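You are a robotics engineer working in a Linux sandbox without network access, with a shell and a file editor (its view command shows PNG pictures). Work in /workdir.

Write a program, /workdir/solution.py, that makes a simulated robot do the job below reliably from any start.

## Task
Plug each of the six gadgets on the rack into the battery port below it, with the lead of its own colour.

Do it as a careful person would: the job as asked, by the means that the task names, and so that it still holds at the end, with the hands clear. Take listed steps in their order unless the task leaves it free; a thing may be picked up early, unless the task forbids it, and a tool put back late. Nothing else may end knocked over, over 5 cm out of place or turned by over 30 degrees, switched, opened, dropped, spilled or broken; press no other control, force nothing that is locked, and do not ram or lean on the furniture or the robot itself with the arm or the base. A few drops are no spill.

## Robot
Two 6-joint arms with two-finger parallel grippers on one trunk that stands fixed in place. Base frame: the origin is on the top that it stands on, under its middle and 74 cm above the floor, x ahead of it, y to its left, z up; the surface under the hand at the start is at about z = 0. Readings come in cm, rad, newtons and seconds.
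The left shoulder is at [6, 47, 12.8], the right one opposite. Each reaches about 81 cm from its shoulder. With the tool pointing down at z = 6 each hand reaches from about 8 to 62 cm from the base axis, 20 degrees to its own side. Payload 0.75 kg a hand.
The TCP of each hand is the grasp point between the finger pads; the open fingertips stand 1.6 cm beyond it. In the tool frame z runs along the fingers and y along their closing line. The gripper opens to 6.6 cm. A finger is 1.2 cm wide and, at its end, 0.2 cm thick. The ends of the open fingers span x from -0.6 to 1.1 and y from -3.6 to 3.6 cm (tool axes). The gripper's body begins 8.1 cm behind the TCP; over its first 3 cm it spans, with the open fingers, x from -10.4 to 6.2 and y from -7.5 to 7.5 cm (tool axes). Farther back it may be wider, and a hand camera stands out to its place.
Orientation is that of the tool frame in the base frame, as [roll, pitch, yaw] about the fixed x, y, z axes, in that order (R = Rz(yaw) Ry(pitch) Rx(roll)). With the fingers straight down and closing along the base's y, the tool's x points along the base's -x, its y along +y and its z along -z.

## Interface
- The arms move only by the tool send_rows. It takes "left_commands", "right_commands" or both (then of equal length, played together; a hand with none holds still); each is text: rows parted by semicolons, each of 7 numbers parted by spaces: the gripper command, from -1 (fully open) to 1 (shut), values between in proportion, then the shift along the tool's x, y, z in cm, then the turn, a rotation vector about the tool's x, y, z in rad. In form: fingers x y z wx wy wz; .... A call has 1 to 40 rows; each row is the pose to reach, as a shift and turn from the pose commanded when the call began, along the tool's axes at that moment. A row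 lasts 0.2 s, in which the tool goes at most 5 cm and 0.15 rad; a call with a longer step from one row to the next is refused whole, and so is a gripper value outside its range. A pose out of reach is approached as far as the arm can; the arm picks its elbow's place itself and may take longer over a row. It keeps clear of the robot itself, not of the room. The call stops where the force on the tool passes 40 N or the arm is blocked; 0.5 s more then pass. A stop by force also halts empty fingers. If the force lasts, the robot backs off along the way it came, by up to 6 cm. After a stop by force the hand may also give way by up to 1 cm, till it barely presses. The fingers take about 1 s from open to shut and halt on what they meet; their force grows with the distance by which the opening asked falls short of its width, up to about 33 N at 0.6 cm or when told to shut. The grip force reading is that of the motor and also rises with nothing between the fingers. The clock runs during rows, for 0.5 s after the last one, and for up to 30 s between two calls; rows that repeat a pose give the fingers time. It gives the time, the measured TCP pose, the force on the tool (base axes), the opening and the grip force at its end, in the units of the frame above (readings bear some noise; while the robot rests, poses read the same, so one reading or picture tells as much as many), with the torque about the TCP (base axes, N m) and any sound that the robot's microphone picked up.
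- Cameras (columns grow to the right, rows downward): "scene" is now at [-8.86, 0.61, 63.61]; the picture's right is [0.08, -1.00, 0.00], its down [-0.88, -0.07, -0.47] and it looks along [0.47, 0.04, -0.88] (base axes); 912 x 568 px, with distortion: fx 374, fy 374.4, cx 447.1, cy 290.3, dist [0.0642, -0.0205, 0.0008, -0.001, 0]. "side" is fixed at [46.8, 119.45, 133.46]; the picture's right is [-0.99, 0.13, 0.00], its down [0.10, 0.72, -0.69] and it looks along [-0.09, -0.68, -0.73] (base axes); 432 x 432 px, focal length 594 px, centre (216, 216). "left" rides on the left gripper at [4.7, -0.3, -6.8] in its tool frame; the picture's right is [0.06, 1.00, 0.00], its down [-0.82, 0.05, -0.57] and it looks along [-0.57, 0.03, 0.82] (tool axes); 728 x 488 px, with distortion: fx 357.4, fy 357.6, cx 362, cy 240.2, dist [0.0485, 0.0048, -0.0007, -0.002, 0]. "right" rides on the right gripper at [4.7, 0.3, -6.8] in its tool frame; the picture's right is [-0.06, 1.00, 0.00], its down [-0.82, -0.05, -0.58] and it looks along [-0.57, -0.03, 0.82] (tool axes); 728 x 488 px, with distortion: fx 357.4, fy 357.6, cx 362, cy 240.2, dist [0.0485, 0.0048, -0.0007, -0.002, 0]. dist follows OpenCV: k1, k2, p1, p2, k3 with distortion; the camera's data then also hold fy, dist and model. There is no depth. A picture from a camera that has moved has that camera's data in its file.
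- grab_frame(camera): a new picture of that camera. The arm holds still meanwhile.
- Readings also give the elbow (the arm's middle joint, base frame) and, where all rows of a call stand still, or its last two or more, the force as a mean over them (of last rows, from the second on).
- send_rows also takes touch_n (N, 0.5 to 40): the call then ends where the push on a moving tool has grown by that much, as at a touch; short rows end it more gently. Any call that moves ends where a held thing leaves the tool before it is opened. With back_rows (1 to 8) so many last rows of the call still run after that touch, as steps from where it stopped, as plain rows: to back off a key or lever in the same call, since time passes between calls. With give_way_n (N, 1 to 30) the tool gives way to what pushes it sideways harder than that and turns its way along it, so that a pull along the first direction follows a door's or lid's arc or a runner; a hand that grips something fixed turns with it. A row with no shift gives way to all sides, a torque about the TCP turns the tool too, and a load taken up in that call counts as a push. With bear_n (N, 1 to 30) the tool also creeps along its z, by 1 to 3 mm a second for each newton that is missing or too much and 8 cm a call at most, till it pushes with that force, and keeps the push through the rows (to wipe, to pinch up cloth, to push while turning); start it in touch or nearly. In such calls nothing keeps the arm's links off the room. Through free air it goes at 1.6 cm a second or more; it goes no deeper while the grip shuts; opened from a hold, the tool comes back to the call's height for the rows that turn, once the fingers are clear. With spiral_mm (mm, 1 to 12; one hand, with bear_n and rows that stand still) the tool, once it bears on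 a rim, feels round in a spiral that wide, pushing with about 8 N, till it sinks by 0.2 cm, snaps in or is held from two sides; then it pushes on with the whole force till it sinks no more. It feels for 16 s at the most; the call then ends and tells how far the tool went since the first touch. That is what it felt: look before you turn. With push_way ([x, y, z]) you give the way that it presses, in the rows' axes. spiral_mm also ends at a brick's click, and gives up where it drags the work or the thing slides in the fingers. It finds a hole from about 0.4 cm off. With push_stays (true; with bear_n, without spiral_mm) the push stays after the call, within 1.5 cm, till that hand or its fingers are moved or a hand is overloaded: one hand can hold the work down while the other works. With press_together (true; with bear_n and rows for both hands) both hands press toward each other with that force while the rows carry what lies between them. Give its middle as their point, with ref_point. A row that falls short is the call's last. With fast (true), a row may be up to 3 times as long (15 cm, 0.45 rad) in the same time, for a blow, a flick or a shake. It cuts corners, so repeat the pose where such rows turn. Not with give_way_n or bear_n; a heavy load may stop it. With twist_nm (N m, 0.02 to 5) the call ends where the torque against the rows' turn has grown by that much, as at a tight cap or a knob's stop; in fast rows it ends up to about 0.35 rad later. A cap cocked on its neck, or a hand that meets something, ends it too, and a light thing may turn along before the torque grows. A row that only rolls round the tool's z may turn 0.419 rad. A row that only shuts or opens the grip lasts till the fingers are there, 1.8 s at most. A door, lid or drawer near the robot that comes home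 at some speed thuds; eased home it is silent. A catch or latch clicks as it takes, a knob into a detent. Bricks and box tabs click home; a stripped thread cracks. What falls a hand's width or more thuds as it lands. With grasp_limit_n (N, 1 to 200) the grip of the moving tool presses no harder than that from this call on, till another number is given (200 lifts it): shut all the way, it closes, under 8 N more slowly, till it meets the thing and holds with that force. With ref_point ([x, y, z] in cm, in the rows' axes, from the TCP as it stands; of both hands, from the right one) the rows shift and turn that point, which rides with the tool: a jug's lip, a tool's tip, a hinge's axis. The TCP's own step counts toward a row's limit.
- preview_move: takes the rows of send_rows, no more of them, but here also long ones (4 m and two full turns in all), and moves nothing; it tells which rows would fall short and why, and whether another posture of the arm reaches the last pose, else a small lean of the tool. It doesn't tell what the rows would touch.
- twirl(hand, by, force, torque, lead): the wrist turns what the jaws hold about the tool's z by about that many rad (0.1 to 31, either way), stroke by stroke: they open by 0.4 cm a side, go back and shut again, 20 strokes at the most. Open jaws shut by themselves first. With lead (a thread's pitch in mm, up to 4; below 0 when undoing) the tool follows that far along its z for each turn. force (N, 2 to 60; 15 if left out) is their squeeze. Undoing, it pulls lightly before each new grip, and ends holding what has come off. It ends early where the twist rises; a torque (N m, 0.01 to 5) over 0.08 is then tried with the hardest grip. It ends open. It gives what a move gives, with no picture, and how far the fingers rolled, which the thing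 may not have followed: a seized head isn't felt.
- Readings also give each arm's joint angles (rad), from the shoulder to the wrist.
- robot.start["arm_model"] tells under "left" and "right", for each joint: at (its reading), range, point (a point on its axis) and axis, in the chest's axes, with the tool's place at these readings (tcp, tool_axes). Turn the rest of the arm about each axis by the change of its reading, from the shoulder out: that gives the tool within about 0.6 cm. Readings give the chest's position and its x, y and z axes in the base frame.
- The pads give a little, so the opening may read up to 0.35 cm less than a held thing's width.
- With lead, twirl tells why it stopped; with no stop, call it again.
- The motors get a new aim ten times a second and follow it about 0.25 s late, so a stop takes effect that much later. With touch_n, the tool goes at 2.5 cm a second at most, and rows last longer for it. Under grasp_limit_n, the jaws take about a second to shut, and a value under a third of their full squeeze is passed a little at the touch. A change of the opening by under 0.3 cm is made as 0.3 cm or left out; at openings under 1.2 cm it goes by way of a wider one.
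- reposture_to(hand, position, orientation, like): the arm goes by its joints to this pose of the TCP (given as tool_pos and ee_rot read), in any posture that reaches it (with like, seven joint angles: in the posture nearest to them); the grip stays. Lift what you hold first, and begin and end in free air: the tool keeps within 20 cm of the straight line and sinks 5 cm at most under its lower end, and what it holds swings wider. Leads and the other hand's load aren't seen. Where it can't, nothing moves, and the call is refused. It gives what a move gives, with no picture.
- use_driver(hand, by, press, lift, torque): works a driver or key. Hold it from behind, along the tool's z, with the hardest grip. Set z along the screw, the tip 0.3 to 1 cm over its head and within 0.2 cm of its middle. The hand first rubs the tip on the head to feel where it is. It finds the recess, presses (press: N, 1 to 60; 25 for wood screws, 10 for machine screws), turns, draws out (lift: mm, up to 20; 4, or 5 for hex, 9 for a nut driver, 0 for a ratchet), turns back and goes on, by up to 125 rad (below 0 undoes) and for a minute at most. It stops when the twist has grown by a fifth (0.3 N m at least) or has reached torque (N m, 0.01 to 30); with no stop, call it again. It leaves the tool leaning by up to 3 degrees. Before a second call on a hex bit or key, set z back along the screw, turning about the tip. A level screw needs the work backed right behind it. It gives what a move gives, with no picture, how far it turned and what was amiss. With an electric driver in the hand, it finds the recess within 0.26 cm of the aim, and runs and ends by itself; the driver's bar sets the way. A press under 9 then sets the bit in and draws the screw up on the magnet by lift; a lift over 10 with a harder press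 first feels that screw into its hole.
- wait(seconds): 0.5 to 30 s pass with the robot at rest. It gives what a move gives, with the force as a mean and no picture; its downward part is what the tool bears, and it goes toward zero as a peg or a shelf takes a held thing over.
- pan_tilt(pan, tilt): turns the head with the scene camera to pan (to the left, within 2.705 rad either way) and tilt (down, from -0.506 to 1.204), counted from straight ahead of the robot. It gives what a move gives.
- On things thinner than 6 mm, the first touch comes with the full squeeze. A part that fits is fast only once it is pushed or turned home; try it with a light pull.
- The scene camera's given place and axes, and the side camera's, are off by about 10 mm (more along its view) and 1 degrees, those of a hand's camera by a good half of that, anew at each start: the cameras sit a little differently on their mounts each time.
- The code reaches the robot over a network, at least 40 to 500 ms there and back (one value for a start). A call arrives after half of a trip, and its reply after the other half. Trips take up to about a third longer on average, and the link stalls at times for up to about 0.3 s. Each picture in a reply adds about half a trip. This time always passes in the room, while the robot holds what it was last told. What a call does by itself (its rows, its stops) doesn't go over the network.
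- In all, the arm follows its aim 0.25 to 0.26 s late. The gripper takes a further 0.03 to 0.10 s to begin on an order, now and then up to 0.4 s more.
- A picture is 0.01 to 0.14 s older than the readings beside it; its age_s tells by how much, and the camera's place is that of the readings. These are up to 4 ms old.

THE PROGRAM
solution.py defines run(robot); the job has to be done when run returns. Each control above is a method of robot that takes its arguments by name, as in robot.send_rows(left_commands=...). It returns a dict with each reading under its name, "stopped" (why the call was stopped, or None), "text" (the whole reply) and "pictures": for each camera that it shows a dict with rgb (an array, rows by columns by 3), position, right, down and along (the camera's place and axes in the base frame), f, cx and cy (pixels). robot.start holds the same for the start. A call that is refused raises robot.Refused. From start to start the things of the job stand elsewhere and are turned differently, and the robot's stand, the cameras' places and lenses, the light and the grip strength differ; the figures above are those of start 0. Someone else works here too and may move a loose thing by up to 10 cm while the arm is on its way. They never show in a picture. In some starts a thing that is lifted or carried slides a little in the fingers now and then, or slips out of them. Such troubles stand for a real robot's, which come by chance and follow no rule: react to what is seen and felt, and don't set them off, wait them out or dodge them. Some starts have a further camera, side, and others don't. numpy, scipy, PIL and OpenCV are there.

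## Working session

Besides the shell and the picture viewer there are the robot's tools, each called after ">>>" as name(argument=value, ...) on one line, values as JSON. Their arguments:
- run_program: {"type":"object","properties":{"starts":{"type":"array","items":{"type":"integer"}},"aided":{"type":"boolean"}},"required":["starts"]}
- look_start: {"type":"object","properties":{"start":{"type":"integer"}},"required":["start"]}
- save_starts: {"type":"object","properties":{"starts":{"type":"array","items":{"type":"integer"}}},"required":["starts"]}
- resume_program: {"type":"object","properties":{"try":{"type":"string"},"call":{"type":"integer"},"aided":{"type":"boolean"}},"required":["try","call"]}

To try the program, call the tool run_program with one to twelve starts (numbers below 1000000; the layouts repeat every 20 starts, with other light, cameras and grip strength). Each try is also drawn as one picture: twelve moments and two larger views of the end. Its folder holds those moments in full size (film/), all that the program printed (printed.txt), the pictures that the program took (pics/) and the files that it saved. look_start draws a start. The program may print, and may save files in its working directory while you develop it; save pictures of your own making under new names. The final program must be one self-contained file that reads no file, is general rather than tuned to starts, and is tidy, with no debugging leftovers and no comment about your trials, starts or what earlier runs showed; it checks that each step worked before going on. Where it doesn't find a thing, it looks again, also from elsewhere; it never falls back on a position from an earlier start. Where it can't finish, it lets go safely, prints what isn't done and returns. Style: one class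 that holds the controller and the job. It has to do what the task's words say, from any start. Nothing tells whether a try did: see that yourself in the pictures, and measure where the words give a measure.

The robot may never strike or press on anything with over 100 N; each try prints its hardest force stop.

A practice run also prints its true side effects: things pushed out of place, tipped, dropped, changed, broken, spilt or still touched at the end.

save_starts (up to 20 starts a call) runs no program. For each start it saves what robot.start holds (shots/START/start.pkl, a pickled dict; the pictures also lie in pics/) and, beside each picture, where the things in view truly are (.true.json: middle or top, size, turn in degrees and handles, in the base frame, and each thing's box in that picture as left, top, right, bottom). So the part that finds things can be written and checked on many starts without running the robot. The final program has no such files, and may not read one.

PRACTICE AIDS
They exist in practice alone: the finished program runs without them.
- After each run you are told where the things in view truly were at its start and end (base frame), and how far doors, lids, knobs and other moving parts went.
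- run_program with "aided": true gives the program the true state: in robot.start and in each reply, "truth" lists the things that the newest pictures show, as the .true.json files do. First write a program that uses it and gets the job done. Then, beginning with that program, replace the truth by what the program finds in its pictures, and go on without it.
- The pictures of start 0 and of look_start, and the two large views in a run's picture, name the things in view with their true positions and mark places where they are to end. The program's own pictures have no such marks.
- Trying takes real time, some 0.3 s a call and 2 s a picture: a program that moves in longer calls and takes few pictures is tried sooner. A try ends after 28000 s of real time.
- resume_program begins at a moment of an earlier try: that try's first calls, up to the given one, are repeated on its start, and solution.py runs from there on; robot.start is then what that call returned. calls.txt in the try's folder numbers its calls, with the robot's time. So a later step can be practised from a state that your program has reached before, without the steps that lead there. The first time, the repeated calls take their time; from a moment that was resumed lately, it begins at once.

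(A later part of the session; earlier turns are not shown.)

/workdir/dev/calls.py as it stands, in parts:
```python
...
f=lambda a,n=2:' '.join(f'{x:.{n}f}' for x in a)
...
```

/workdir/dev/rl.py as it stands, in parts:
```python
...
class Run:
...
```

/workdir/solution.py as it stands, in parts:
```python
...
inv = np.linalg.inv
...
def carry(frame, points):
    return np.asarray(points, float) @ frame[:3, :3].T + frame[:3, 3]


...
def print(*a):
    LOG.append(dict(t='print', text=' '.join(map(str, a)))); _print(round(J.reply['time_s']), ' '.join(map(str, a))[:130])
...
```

>>> run_program(starts=[112,113,114,115,116,117,118,119,122,126,131,124], aided=true)

```text
start 112: the program ran to its end; ended at 1044 s after 539 calls; force stops 0; side effects: none; picture: runs/023_start112/film.png
truly, at the start (base frame, cm): orange lead middle [34.1, 28.5, 0.9]; orange wide plug middle [47.8, 28.5, 1.2], turned -95.0 degrees; orange round plug middle [40.0, 26.3, 1.2], turned -95.0 degrees; red lead middle [32.1, -35.9, 0.9]; red wide plug middle [45.9, -35.9, 1.2], turned -95.0 degrees; red narrow plug middle [37.9, -38.1, 1.2], turned -94.0 degrees; blue lead middle [35.1, 40.7, 0.9]; blue wide plug middle [48.9, 40.6, 1.2], turned -95.0 degrees; blue narrow plug middle [40.9, 38.5, 1.2], turned -95.0 degrees; white lead middle [31.6, -41.9, 0.9]; white wide plug middle [45.4, -42.0, 1.2], turned -95.0 degrees; white narrow plug middle [37.5, -44.2, 1.2], turned -95.0 degrees; green lead middle [34.6, 34.7, 0.9]; green wide plug middle [48.4, 34.5, 1.2], turned -95.0 degrees; green narrow plug middle [40.4, 32.4, 1.2], turned -95.0 degrees; yellow lead middle [32.6, -29.8, 0.9]
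truly, at the end (base frame, cm): orange lead middle [26.8, 12.5, 4.3]; orange wide plug middle [33.2, 15.8, 3.0], turned -89.0 degrees; orange round plug middle [37.0, 15.8, 8.8], turned -88.0 degrees; red lead middle [26.8, 6.5, 3.7]; red wide plug middle [33.4, 9.4, 3.0], turned -91.0 degrees; red narrow plug middle [37.1, 9.5, 7.9], turned -85.0 degrees; blue lead middle [27.2, -1.5, 3.6]; blue wide plug middle [33.7, 1.8, 3.0], turned -90.0 degrees; blue narrow plug middle [37.4, 1.6, 7.8], turned -82.0 degrees; white lead middle [27.6, -8.8, 4.1]; white wide plug middle [34.0, -5.5, 3.0], turned -89.0 degrees; white narrow plug middle [37.7, -5.6, 8.1], turned -85.0 degrees; green lead middle [27.8, -16.0, 3.5]; green wide plug middle [34.3, -12.8, 3.0], turned -90.0 degrees; green narrow plug middle [37.9, -13.0, 7.9], turned -84.0 degrees; yellow lead middle [28.1, -23.4, 4.1]
290 yellow round plug: DROP at [ -5. -17.  11.]
618 white narrow plug: it has slid in the fingers
647 white narrow plug: DROP at [-8. -4. 10.]
777 blue narrow plug: DROP at [-12.   1.  10.]
1042 All six gadgets are plugged in.

start 113: the program ran to its end; ended at 949 s after 508 calls; force stops 0; side effects: none; picture: runs/023_start113/film.png
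truly, at the start (base frame, cm): orange lead middle [35.1, 21.4, 0.9]; orange wide plug middle [48.3, 25.4, 1.2], turned -78.0 degrees; orange round plug middle [41.5, 21.0, 1.2], turned -78.0 degrees; red lead middle [34.0, -42.4, 0.9]; red wide plug middle [47.7, -40.8, 1.2], turned -88.0 degrees; red narrow plug middle [40.1, -43.9, 1.2], turned -88.0 degrees; blue lead middle [32.5, 33.3, 0.9]; blue wide plug middle [45.7, 37.3, 1.2], turned -78.0 degrees; blue narrow plug middle [38.7, 32.9, 1.2], turned -78.0 degrees; white lead middle [34.3, -48.4, 0.9]; white wide plug middle [47.9, -46.9, 1.2], turned -88.0 degrees; white narrow plug middle [40.3, -50.0, 1.2], turned -88.0 degrees; green lead middle [33.8, 27.4, 0.9]; green wide plug middle [47.0, 31.3, 1.2], turned -78.0 degrees; green narrow plug middle [40.0, 27.0, 1.2], turned -78.0 degrees; yellow lead middle [33.8, -36.3, 0.9]
truly, at the end (base frame, cm): orange lead middle [28.0, 6.8, 4.3]; orange wide plug middle [34.5, 10.0, 3.0], turned -90.0 degrees; orange round plug middle [38.4, 9.9, 8.8], turned -88.0 degrees; red lead middle [28.1, 0.7, 3.7]; red wide plug middle [34.6, 3.6, 3.0], turned -92.0 degrees; red narrow plug middle [38.4, 3.6, 7.9], turned -86.0 degrees; blue lead middle [28.5, -7.4, 3.5]; blue wide plug middle [34.8, -4.0, 3.0], turned -91.0 degrees; blue narrow plug middle [38.6, -4.2, 7.9], turned -84.0 degrees; white lead middle [28.6, -14.5, 3.8]; white wide plug middle [35.1, -11.2, 3.0], turned -92.0 degrees; white narrow plug middle [38.8, -11.5, 8.1], turned -83.0 degrees; green lead middle [28.9, -21.8, 3.6]; green wide plug middle [35.3, -18.5, 3.0], turned -92.0 degrees; green narrow plug middle [38.9, -18.8, 7.9], turned -84.0 degrees; yellow lead middle [29.1,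 -29.1, 4.1]
212 green wide plug: DROP at [ 9. 39. 18.]
506 blue wide plug: DROP at [ 6. 45. 37.]
666 red wide plug: DROP at [  9. -33.  14.]
948 All six gadgets are plugged in.

start 114: the program ran to its end; ended at 884 s after 490 calls; force stops 0; side effects: none; picture: runs/023_start114/film.png
truly, at the start (base frame, cm): orange lead middle [34.3, 27.4, 0.9]; orange wide plug middle [48.0, 28.6, 1.2], turned -90.0 degrees; orange round plug middle [40.5, 25.7, 1.2], turned -89.0 degrees; red lead middle [35.5, -35.9, 0.9]; red wide plug middle [49.2, -35.7, 1.2], turned -94.0 degrees; red narrow plug middle [41.3, -38.0, 1.2], turned -94.0 degrees; blue lead middle [34.2, 39.6, 0.9]; blue wide plug middle [47.9, 40.8, 1.2], turned -90.0 degrees; blue narrow plug middle [40.2, 37.9, 1.2], turned -89.0 degrees; white lead middle [35.1, -41.9, 0.9]; white wide plug middle [48.8, -41.8, 1.2], turned -94.0 degrees; white narrow plug middle [40.9, -44.1, 1.2], turned -94.0 degrees; green lead middle [34.2, 33.6, 0.9]; green wide plug middle [48.0, 34.7, 1.2], turned -90.0 degrees; green narrow plug middle [40.3, 31.8, 1.2], turned -89.0 degrees; yellow lead middle [35.9, -29.8, 0.9]
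truly, at the end (base frame, cm): orange lead middle [25.3, 13.4, 4.4]; orange wide plug middle [31.8, 16.6, 3.0], turned -88.0 degrees; orange round plug middle [35.7, 16.7, 8.8], turned -87.0 degrees; red lead middle [27.6, 8.3, 8.9]; red wide plug middle [32.0, 10.2, 3.0], turned 91.0 degrees; red narrow plug middle [35.8, 10.1, 7.9], turned 98.0 degrees; blue lead middle [25.9, -0.5, 3.8]; blue wide plug middle [32.4, 2.6, 3.0], turned -90.0 degrees; blue narrow plug middle [36.1, 2.7, 7.9], turned -85.0 degrees; white lead middle [26.4, -8.0, 4.1]; white wide plug middle [32.7, -4.6, 3.0], turned -91.0 degrees; white narrow plug middle [36.5, -4.7, 8.1], turned -86.0 degrees; green lead middle [26.7, -15.1, 3.8]; green wide plug middle [33.1, -12.0, 3.0], turned -89.0 degrees; green narrow plug middle [36.8, -12.0, 7.9], turned -86.0 degrees; yellow lead middle [27.1, -22.6, 4.1]
121 red wide plug: DROP at [-11.   8.  32.]
528 white narrow plug: DROP at [-7. -4. 10.]
755 orange wide plug: DROP at [11. 30. 33.]
883 All six gadgets are plugged in.

start 115: the program ran to its end; ended at 1009 s after 536 calls; force stops 0; side effects: none; picture: runs/023_start115/film.png
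truly, at the start (base frame, cm): orange lead middle [26.9, 18.5, 0.9]; orange wide plug middle [40.6, 19.4, 1.2], turned -91.0 degrees; orange round plug middle [33.0, 16.7, 1.2], turned -91.0 degrees; red lead middle [26.0, -47.1, 0.9]; red wide plug middle [39.7, -46.5, 1.2], turned -92.0 degrees; red narrow plug middle [31.9, -49.0, 1.2], turned -92.0 degrees; blue lead middle [27.0, 30.7, 0.9]; blue wide plug middle [40.8, 31.6, 1.2], turned -91.0 degrees; blue narrow plug middle [33.0, 28.9, 1.2], turned -91.0 degrees; white lead middle [25.7, -53.1, 0.9]; white wide plug middle [39.5, -52.6, 1.2], turned -92.0 degrees; white narrow plug middle [31.7, -55.1, 1.2], turned -92.0 degrees; green lead middle [27.0, 24.7, 0.9]; green wide plug middle [40.7, 25.5, 1.2], turned -91.0 degrees; green narrow plug middle [32.9, 22.8, 1.2], turned -91.0 degrees; yellow lead middle [26.2, -41.0, 0.9]
truly, at the end (base frame, cm): orange lead middle [23.3, 5.3, 4.2]; orange wide plug middle [30.1, 7.8, 3.0], turned -96.0 degrees; orange round plug middle [33.9, 7.3, 8.8], turned -96.0 degrees; red lead middle [22.5, -0.8, 3.8]; red wide plug middle [29.4, 1.4, 3.0], turned -97.0 degrees; red narrow plug middle [33.1, 1.0, 7.9], turned -96.0 degrees; blue lead middle [30.4, 33.7, 1.8]; blue wide plug middle [43.9, 31.0, 1.5], turned -112.0 degrees; blue narrow plug middle [34.4, 28.5, 1.3], turned -68.0 degrees; white lead middle [21.0, -15.8, 4.0]; white wide plug middle [27.8, -13.4, 3.0], turned -97.0 degrees; white narrow plug middle [31.4, -14.1, 8.1], turned -92.0 degrees; green lead middle [20.6, -23.1, 3.1]; green wide plug middle [27.0, -20.6, 3.0], turned -100.0 degrees; green narrow plug middle [30.7, -21.3, 7.9], turned -93.0 degrees; yellow lead middle [19.5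, -30.3, 4.2]
222 green wide plug: DROP at [-2. 37. 43.]
493 blue wide plug: DROP at [ 3. 43. 32.]
529 blue wide plug: it is not to be seen within reach
546 blue wide plug: the fingers shut to 1.11 cm on it
585 blue wide plug: it is not to be seen within reach
915 blue wide plug: it is not to be seen within reach
949 blue wide plug: it is not to be seen within reach
966 blue wide plug: the fingers shut to 1.11 cm on it
1005 blue wide plug: it is not to be seen within reach
1008 Not plugged in: blue wide plug, blue narrow plug

start 116: the program ran to its end; ended at 1288 s after 717 calls; force stops 0; side effects: none; picture: runs/023_start116/film.png
truly, at the start (base frame, cm): orange lead middle [35.8, 28.0, 0.9]; orange wide plug middle [49.3, 30.8, 1.2], turned -83.0 degrees; orange round plug middle [42.1, 27.1, 1.2], turned -83.0 degrees; red lead middle [34.5, -36.8, 0.9]; red wide plug middle [48.2, -35.3, 1.2], turned -89.0 degrees; red narrow plug middle [40.6, -38.3, 1.2], turned -88.0 degrees; blue lead middle [34.2, 40.1, 0.9]; blue wide plug middle [47.7, 42.9, 1.2], turned -83.0 degrees; blue narrow plug middle [40.4, 39.1, 1.2], turned -83.0 degrees; white lead middle [34.7, -42.8, 0.9]; white wide plug middle [48.4, -41.4, 1.2], turned -89.0 degrees; white narrow plug middle [40.7, -44.4, 1.2], turned -88.0 degrees; green lead middle [35.0, 34.1, 0.9]; green wide plug middle [48.5, 36.9, 1.2], turned -83.0 degrees; green narrow plug middle [41.2, 33.1, 1.2], turned -83.0 degrees; yellow lead middle [34.4, -30.7, 0.9]
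truly, at the end (base frame, cm): orange lead middle [27.7, 13.7, 4.3]; orange wide plug middle [34.4, 16.7, 3.0], turned -90.0 degrees; orange round plug middle [38.1, 16.7, 8.8], turned -88.0 degrees; red lead middle [16.3, 7.6, 1.8]; red wide plug middle [28.6, 5.8, 0.9], turned -54.0 degrees; red narrow plug middle [21.5, 4.0, 0.7], turned -64.0 degrees; blue lead middle [35.5, 44.5, 1.7]; blue wide plug middle [49.3, 42.5, 1.5], turned -93.0 degrees; blue narrow plug middle [39.5, 39.2, 1.3], turned -89.0 degrees; white lead middle [28.4, -7.7, 3.9]; white wide plug middle [34.9, -4.6, 3.0], turned -90.0 degrees; white narrow plug middle [38.6, -4.7, 8.1], turned -86.0 degrees; green lead middle [28.7, -15.1, 3.5]; green wide plug middle [35.1, -12.0, 3.0], turned -90.0 degrees; green narrow plug middle [38.8, -12.1, 7.9], turned -85.0 degrees; yellow lead middle [28.9, -22.6, 4.2]
127 red wide plug: DROP at [-11.   7.  36.]
156 red wide plug: it is not to be seen within reach
174 red wide plug: the fingers shut to 1.09 cm on it
201 red wide plug: the fingers shut to 1.09 cm on it
685 blue wide plug: DROP at [ 8. 44. 33.]
715 blue wide plug: it is not to be seen within reach
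732 blue wide plug: the fingers shut to 1.09 cm on it
764 blue wide plug: it is not to be seen within reach
782 red wide plug: the fingers shut to 1.09 cm on it
814 red wide plug: it is not to be seen within reach
832 red wide plug: the fingers shut to 1.09 cm on it
855 red wide plug: the fingers shut to 1.09 cm on it
1009 red wide plug: the fingers shut to 1.09 cm on it
1031 red wide plug: the fingers shut to 1.09 cm on it
1053 red wide plug: the fingers shut to 1.09 cm on it
1081 red wide plug: the fingers shut to 1.21 cm on it
1114 blue wide plug: it is not to be seen within reach
1143 blue wide plug: it is not to be seen within reach
1160 blue wide plug: the fingers shut to 1.09 cm on it
1191 blue wide plug: it is not to be seen within reach
1209 red wide plug: the fingers shut to 1.13 cm on it
1233 red wide plug: the fingers shut to 1.13 cm on it
1255 red wide plug: the fingers shut to 1.09 cm on it
1279 red wide plug: the fingers shut to 1.09 cm on it
1287 Not plugged in: red wide plug, red narrow plug, blue wide plug, blue narrow plug

start 117: the program ran to its end; ended at 1218 s after 516 calls; force stops 0; side effects: none; picture: runs/023_start117/film.png
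truly, at the start (base frame, cm): orange lead middle [33.6, 23.1, 0.9]; orange wide plug middle [47.4, 23.0, 1.2], turned -95.0 degrees; orange round plug middle [39.6, 20.8, 1.2], turned -95.0 degrees; red lead middle [34.0, -41.0, 0.9]; red wide plug middle [47.7, -39.6, 1.2], turned -89.0 degrees; red narrow plug middle [40.0, -42.6, 1.2], turned -89.0 degrees; blue lead middle [34.7, 35.3, 0.9]; blue wide plug middle [48.4, 35.1, 1.2], turned -95.0 degrees; blue narrow plug middle [40.5, 33.0, 1.2], turned -95.0 degrees; white lead middle [34.1, -47.1, 0.9]; white wide plug middle [47.8, -45.7, 1.2], turned -89.0 degrees; white narrow plug middle [40.1, -48.7, 1.2], turned -89.0 degrees; green lead middle [34.2, 29.2, 0.9]; green wide plug middle [47.9, 29.1, 1.2], turned -95.0 degrees; green narrow plug middle [40.0, 26.9, 1.2], turned -95.0 degrees; yellow lead middle [33.8, -35.0, 0.9]
truly, at the end (base frame, cm): orange lead middle [27.4, 7.5, 4.2]; orange wide plug middle [33.9, 10.8, 3.0], turned -88.0 degrees; orange round plug middle [37.6, 11.0, 8.8], turned -86.0 degrees; red lead middle [28.5, 3.1, 8.8]; red wide plug middle [34.2, 4.5, 3.0], turned 91.0 degrees; red narrow plug middle [37.9, 4.6, 7.9], turned 95.0 degrees; blue lead middle [28.2, -6.3, 3.6]; blue wide plug middle [34.6, -3.0, 3.0], turned -91.0 degrees; blue narrow plug middle [38.3, -3.1, 7.9], turned -83.0 degrees; white lead middle [28.6, -13.7, 4.0]; white wide plug middle [35.0, -10.4, 3.0], turned -90.0 degrees; white narrow plug middle [38.7, -10.5, 8.1], turned -83.0 degrees; green lead middle [29.1, -21.0, 3.5]; green wide plug middle [35.4, -17.6, 3.0], turned -91.0 degrees; green narrow plug middle [39.1, -17.8, 7.9], turned -83.0 degrees; yellow lead middle [29.3, -28.0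, 4.2]
192 yellow round plug: DROP at [ -2. -17.  11.]
638 blue wide plug: DROP at [14. 42.  7.]
898 red wide plug: DROP at [-11.  12.  34.]
1215 All six gadgets are plugged in.

start 118: the program ran to its end; ended at 1196 s after 540 calls; force stops 0; side effects: none; picture: runs/023_start118/film.png
truly, at the start (base frame, cm): orange lead middle [34.2, 27.8, 0.9]; orange wide plug middle [48.0, 28.0, 1.2], turned -94.0 degrees; orange round plug middle [40.2, 25.7, 1.2], turned -94.0 degrees; red lead middle [32.4, -36.5, 0.9]; red wide plug middle [46.0, -34.5, 1.2], turned -86.0 degrees; red narrow plug middle [38.5, -37.8, 1.2], turned -86.0 degrees; blue lead middle [34.9, 40.0, 0.9]; blue wide plug middle [48.7, 40.2, 1.2], turned -94.0 degrees; blue narrow plug middle [40.8, 37.9, 1.2], turned -94.0 degrees; white lead middle [32.8, -42.5, 0.9]; white wide plug middle [46.4, -40.5, 1.2], turned -86.0 degrees; white narrow plug middle [38.9, -43.9, 1.2], turned -86.0 degrees; green lead middle [34.6, 34.0, 0.9]; green wide plug middle [48.3, 34.1, 1.2], turned -94.0 degrees; green narrow plug middle [40.5, 31.8, 1.2], turned -94.0 degrees; yellow lead middle [32.0, -30.4, 0.9]
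truly, at the end (base frame, cm): orange lead middle [28.0, 12.7, 4.2]; orange wide plug middle [34.5, 15.7, 3.0], turned -91.0 degrees; orange round plug middle [38.4, 15.7, 8.8], turned -89.0 degrees; red lead middle [27.8, 6.6, 3.7]; red wide plug middle [34.6, 9.3, 3.0], turned -92.0 degrees; red narrow plug middle [38.3, 9.3, 7.9], turned -87.0 degrees; blue lead middle [28.1, -1.3, 3.8]; blue wide plug middle [34.6, 1.7, 3.0], turned -91.0 degrees; blue narrow plug middle [38.3, 1.6, 7.9], turned -88.0 degrees; white lead middle [28.2, -8.7, 4.0]; white wide plug middle [34.6, -5.6, 3.0], turned -94.0 degrees; white narrow plug middle [38.4, -5.9, 8.1], turned -87.0 degrees; green lead middle [28.2, -15.9, 3.6]; green wide plug middle [34.7, -12.9, 3.0], turned -94.0 degrees; green narrow plug middle [38.4, -13.2, 7.9], turned -86.0 degrees; yellow lead middle [28.2, -23.1, 4.2]
100 red wide plug: DROP at [  9. -32.   9.]
576 green narrow plug: DROP at [-12. -12.  10.]
918 red narrow plug: DROP at [-2. 12. 10.]
1193 All six gadgets are plugged in.

start 119: the program ran to its end; ended at 1366 s after 692 calls; force stops 0; side effects: none; picture: runs/023_start119/film.png
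truly, at the start (base frame, cm): orange lead middle [34.6, 23.7, 0.9]; orange wide plug middle [48.4, 24.9, 1.2], turned -89.0 degrees; orange round plug middle [40.8, 22.0, 1.2], turned -89.0 degrees; red lead middle [35.5, -41.4, 0.9]; red wide plug middle [49.3, -40.6, 1.2], turned -91.0 degrees; red narrow plug middle [41.5, -43.3, 1.2], turned -91.0 degrees; blue lead middle [34.5, 35.9, 0.9]; blue wide plug middle [48.2, 37.1, 1.2], turned -89.0 degrees; blue narrow plug middle [40.5, 34.2, 1.2], turned -89.0 degrees; white lead middle [35.4, -47.5, 0.9]; white wide plug middle [49.1, -46.7, 1.2], turned -91.0 degrees; white narrow plug middle [41.4, -49.4, 1.2], turned -91.0 degrees; green lead middle [34.6, 29.8, 0.9]; green wide plug middle [48.3, 31.0, 1.2], turned -89.0 degrees; green narrow plug middle [40.6, 28.1, 1.2], turned -89.0 degrees; yellow lead middle [35.7, -35.3, 0.9]
truly, at the end (base frame, cm): orange lead middle [23.8, 8.6, 4.3]; orange wide plug middle [30.2, 11.8, 3.0], turned -89.0 degrees; orange round plug middle [34.1, 11.9, 8.9], turned -86.0 degrees; red lead middle [24.0, 2.3, 3.7]; red wide plug middle [30.6, 5.4, 3.0], turned -89.0 degrees; red narrow plug middle [34.3, 5.5, 7.9], turned -83.0 degrees; blue lead middle [24.6, -5.4, 3.7]; blue wide plug middle [30.9, -2.1, 3.0], turned -91.0 degrees; blue narrow plug middle [34.7, -2.2, 7.9], turned -84.0 degrees; white lead middle [24.9, -12.7, 3.9]; white wide plug middle [31.3, -9.4, 3.0], turned -92.0 degrees; white narrow plug middle [35.0, -9.6, 8.1], turned -81.0 degrees; green lead middle [25.6, -20.2, 3.4]; green wide plug middle [31.7, -16.7, 3.0], turned -91.0 degrees; green narrow plug middle [35.4, -16.9, 7.9], turned -83.0 degrees; yellow lead middle [20.4, -24.2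, 2.2]
162 yellow round plug: DROP at [ -5. -18.  11.]
317 yellow round plug: it or the rack gives way
350 yellow round plug: it has moved
370 yellow round plug: it has moved
774 blue narrow plug: DROP at [-6.  4. 10.]
1008 orange wide plug: DROP at [15. 31. 23.]
1204 yellow round plug: it or the rack gives way
1305 yellow round plug: it or the rack gives way
1340 yellow round plug: it is not to be seen within reach
1361 yellow round plug: it is not to be seen within reach
1365 Not plugged in: yellow round plug

start 122: the program ran to its end; ended at 1084 s after 580 calls; force stops 0; side effects: none; picture: runs/023_start122/film.png
truly, at the start (base frame, cm): orange lead middle [33.8, 17.7, 0.9]; orange wide plug middle [47.4, 19.7, 1.2], turned -86.0 degrees; orange round plug middle [40.1, 16.4, 1.2], turned -86.0 degrees; red lead middle [31.2, -46.0, 0.9]; red wide plug middle [45.0, -45.8, 1.2], turned -94.0 degrees; red narrow plug middle [37.1, -48.1, 1.2], turned -94.0 degrees; blue lead middle [33.0, 29.9, 0.9]; blue wide plug middle [46.6, 31.8, 1.2], turned -86.0 degrees; blue narrow plug middle [39.1, 28.5, 1.2], turned -86.0 degrees; white lead middle [30.8, -52.0, 0.9]; white wide plug middle [44.6, -51.9, 1.2], turned -94.0 degrees; white narrow plug middle [36.7, -54.2, 1.2], turned -94.0 degrees; green lead middle [33.4, 23.8, 0.9]; green wide plug middle [47.0, 25.8, 1.2], turned -86.0 degrees; green narrow plug middle [39.5, 22.5, 1.2], turned -86.0 degrees; yellow lead middle [31.7, -39.9, 0.9]
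truly, at the end (base frame, cm): orange lead middle [26.6, 2.8, 4.0]; orange wide plug middle [32.7, 6.0, 3.0], turned -87.0 degrees; orange round plug middle [36.6, 6.3, 8.9], turned -86.0 degrees; red lead middle [26.5, -3.9, 4.0]; red wide plug middle [33.1, -0.4, 3.0], turned -87.0 degrees; red narrow plug middle [36.8, -0.4, 7.8], turned -81.0 degrees; blue lead middle [27.2, -11.2, 3.6]; blue wide plug middle [33.6, -8.0, 3.0], turned -88.0 degrees; blue narrow plug middle [37.3, -8.0, 7.9], turned -83.0 degrees; white lead middle [27.8, -18.6, 3.9]; white wide plug middle [34.1, -15.2, 3.0], turned -89.0 degrees; white narrow plug middle [37.8, -15.3, 8.1], turned -83.0 degrees; green lead middle [15.1, 3.8, 1.7]; green wide plug middle [25.5, -4.4, 0.9], turned 66.0 degrees; green narrow plug middle [17.0, -1.9, 0.7], turned -73.0 degrees; yellow lead middle [28.8, -33.3, 4.1]
262 green wide plug: DROP at [-12.   7.  43.]
281 green wide plug: the fingers shut to 1.1 cm on it
306 green wide plug: the fingers shut to 1.1 cm on it
328 green wide plug: the fingers shut to 1.1 cm on it
575 blue narrow plug: DROP at [-6.  4. 10.]
826 orange wide plug: DROP at [ 4. 31. 43.]
996 green wide plug: it is not to be seen within reach
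1027 green wide plug: it is not to be seen within reach
1044 green wide plug: the fingers shut to 1.1 cm on it
1080 green wide plug: it is not to be seen within reach
1084 Not plugged in: green wide plug, green narrow plug

start 126: the program ran to its end; ended at 1045 s after 503 calls; force stops 0; side effects: none; picture: runs/023_start126/film.png
truly, at the start (base frame, cm): orange lead middle [25.8, 39.7, 0.9]; orange wide plug middle [39.6, 39.4, 1.2], turned -96.0 degrees; orange round plug middle [31.8, 37.4, 1.2], turned -96.0 degrees; red lead middle [27.6, -26.4, 0.9]; red wide plug middle [41.4, -25.9, 1.2], turned -92.0 degrees; red narrow plug middle [33.5, -28.4, 1.2], turned -92.0 degrees; blue lead middle [27.1, 51.9, 0.9]; blue wide plug middle [40.8, 51.5, 1.2], turned -96.0 degrees; blue narrow plug middle [32.9, 49.5, 1.2], turned -96.0 degrees; white lead middle [27.4, -32.5, 0.9]; white wide plug middle [41.1, -32.0, 1.2], turned -92.0 degrees; white narrow plug middle [33.3, -34.5, 1.2], turned -92.0 degrees; green lead middle [26.5, 45.8, 0.9]; green wide plug middle [40.2, 45.5, 1.2], turned -96.0 degrees; green narrow plug middle [32.2, 43.5, 1.2], turned -96.0 degrees; yellow lead middle [27.9, -20.4, 0.9]
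truly, at the end (base frame, cm): orange lead middle [18.6, 23.7, 4.4]; orange wide plug middle [25.1, 26.7, 3.0], turned -90.0 degrees; orange round plug middle [29.0, 26.8, 8.8], turned -89.0 degrees; red lead middle [18.6, 17.5, 3.7]; red wide plug middle [25.2, 20.3, 3.0], turned -93.0 degrees; red narrow plug middle [29.0, 20.3, 7.9], turned -86.0 degrees; blue lead middle [18.9, 9.8, 4.0]; blue wide plug middle [25.5, 12.7, 3.0], turned -89.0 degrees; blue narrow plug middle [29.2, 12.8, 7.9], turned -88.0 degrees; white lead middle [19.2, 2.2, 4.2]; white wide plug middle [25.8, 5.3, 3.0], turned -90.0 degrees; white narrow plug middle [29.5, 5.3, 8.1], turned -86.0 degrees; green lead middle [19.7, -4.6, 2.9]; green wide plug middle [25.9, -1.9, 3.0], turned -92.0 degrees; green narrow plug middle [29.7, -2.0, 7.9], turned -85.0 degrees; yellow lead middle [20.1, -12.9, 4.0]
95 red wide plug: DROP at [ 12. -34.  12.]
504 green narrow plug: DROP at [ -1. -10.   9.]
802 blue narrow plug: DROP at [-2.  4. 10.]
1043 All six gadgets are plugged in.

start 131: the program ran to its end; ended at 1027 s after 574 calls; force stops 0; side effects: charge green lead is still touched; picture: runs/023_start131/film.png
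truly, at the start (base frame, cm): orange lead middle [26.1, 24.1, 0.9]; orange wide plug middle [39.9, 24.0, 1.2], turned -95.0 degrees; orange round plug middle [32.1, 21.9, 1.2], turned -95.0 degrees; red lead middle [29.8, -41.0, 0.9]; red wide plug middle [43.5, -39.7, 1.2], turned -89.0 degrees; red narrow plug middle [35.8, -42.7, 1.2], turned -89.0 degrees; blue lead middle [27.1, 36.3, 0.9]; blue wide plug middle [40.9, 36.2, 1.2], turned -95.0 degrees; blue narrow plug middle [33.0, 34.0, 1.2], turned -95.0 degrees; white lead middle [29.9, -47.1, 0.9]; white wide plug middle [43.6, -45.8, 1.2], turned -89.0 degrees; white narrow plug middle [35.9, -48.8, 1.2], turned -89.0 degrees; green lead middle [26.6, 30.3, 0.9]; green wide plug middle [40.4, 30.1, 1.2], turned -95.0 degrees; green narrow plug middle [32.5, 28.0, 1.2], turned -95.0 degrees; yellow lead middle [29.7, -35.0, 0.9]
truly, at the end (base frame, cm): orange lead middle [18.5, 10.3, 4.3]; orange wide plug middle [25.2, 12.9, 3.0], turned -96.0 degrees; orange round plug middle [29.1, 12.4, 8.8], turned -93.0 degrees; red lead middle [17.9, 4.3, 3.8]; red wide plug middle [24.8, 6.6, 3.0], turned -99.0 degrees; red narrow plug middle [28.5, 6.2, 7.9], turned -92.0 degrees; blue lead middle [17.9, -3.8, 3.1]; blue wide plug middle [24.3, -1.1, 3.0], turned -97.0 degrees; blue narrow plug middle [28.0, -1.6, 7.9], turned -93.0 degrees; white lead middle [17.4, -11.7, 3.9]; white wide plug middle [23.7, -8.5, 3.0], turned -93.0 degrees; white narrow plug middle [27.4, -8.9, 8.1], turned -92.0 degrees; green lead middle [8.9, -1.0, 0.6]; green wide plug middle [17.9, -5.2, 0.9], turned 108.0 degrees; green narrow plug middle [10.1, -8.4, 0.6], turned 1.0 degrees; yellow lead middle [16.0, -25.6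, 4.2]
248 green wide plug: DROP at [-11.  -3.  41.]
278 green wide plug: it is not to be seen within reach
296 green wide plug: the fingers shut to 1.09 cm on it
329 green wide plug: it is not to be seen within reach
385 white wide plug: it has slid in the fingers
569 blue narrow plug: DROP at [-8.  4. 10.]
749 red narrow plug: DROP at [-2. 12. 10.]
947 green wide plug: it is not to be seen within reach
974 green wide plug: it is not to be seen within reach
992 green wide plug: the fingers shut to 1.09 cm on it
1024 green wide plug: it is not to be seen within reach
1027 Not plugged in: green wide plug, green narrow plug

start 124: the program ran to its end; ended at 1152 s after 591 calls; force stops 0; side effects: none; picture: runs/023_start124/film.png
truly, at the start (base frame, cm): orange lead middle [29.0, 28.5, 0.9]; orange wide plug middle [42.7, 29.8, 1.2], turned -89.0 degrees; orange round plug middle [35.2, 26.9, 1.2], turned -89.0 degrees; red lead middle [26.9, -36.9, 0.9]; red wide plug middle [40.6, -35.4, 1.2], turned -88.0 degrees; red narrow plug middle [33.0, -38.4, 1.2], turned -88.0 degrees; blue lead middle [28.8, 40.7, 0.9]; blue wide plug middle [42.5, 42.0, 1.2], turned -89.0 degrees; blue narrow plug middle [34.9, 39.1, 1.2], turned -89.0 degrees; white lead middle [27.1, -43.0, 0.9]; white wide plug middle [40.8, -41.5, 1.2], turned -88.0 degrees; white narrow plug middle [33.2, -44.5, 1.2], turned -88.0 degrees; green lead middle [28.9, 34.6, 0.9]; green wide plug middle [42.6, 35.9, 1.2], turned -89.0 degrees; green narrow plug middle [35.0, 33.0, 1.2], turned -89.0 degrees; yellow lead middle [26.7, -30.8, 0.9]
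truly, at the end (base frame, cm): orange lead middle [23.0, 12.5, 4.3]; orange wide plug middle [29.5, 15.4, 3.0], turned -92.0 degrees; orange round plug middle [33.4, 15.3, 8.8], turned -90.0 degrees; red lead middle [22.9, 6.0, 3.7]; red wide plug middle [29.4, 9.0, 3.0], turned -93.0 degrees; red narrow plug middle [33.2, 8.8, 7.9], turned -88.0 degrees; blue lead middle [24.6, 49.9, 2.9]; blue wide plug middle [33.5, 40.3, 1.5], turned 85.0 degrees; blue narrow plug middle [27.4, 44.3, 1.6], turned 120.0 degrees; white lead middle [23.4, -9.3, 3.8]; white wide plug middle [29.4, -5.9, 3.0], turned -92.0 degrees; white narrow plug middle [33.0, -6.2, 8.1], turned -88.0 degrees; green lead middle [12.4, -6.8, 1.6]; green wide plug middle [25.0, -8.2, 0.9], turned 7.0 degrees; green narrow plug middle [16.4, -11.7, 0.7], turned 8.0 degrees; yellow lead middle [22.7, -23.6, 4.2]
282 green wide plug: DROP at [-9. -3. 24.]
317 green wide plug: it is not to be seen within reach
337 green wide plug: the fingers shut to 1.08 cm on it
374 green wide plug: it is not to be seen within reach
513 blue wide plug: DROP at [ 2. 45. 43.]
545 blue wide plug: it is not to be seen within reach
564 blue wide plug: the fingers shut to 1.08 cm on it
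599 blue wide plug: it is not to be seen within reach
944 green wide plug: it is not to be seen within reach
976 green wide plug: it is not to be seen within reach
996 green wide plug: the fingers shut to 1.08 cm on it
1032 green wide plug: it is not to be seen within reach
1063 blue wide plug: it is not to be seen within reach
1094 blue wide plug: it is not to be seen within reach
1113 blue wide plug: the fingers shut to 1.08 cm on it
1148 blue wide plug: it is not to be seen within reach
1152 Not plugged in: blue wide plug, blue narrow plug, green wide plug, green narrow plug
```

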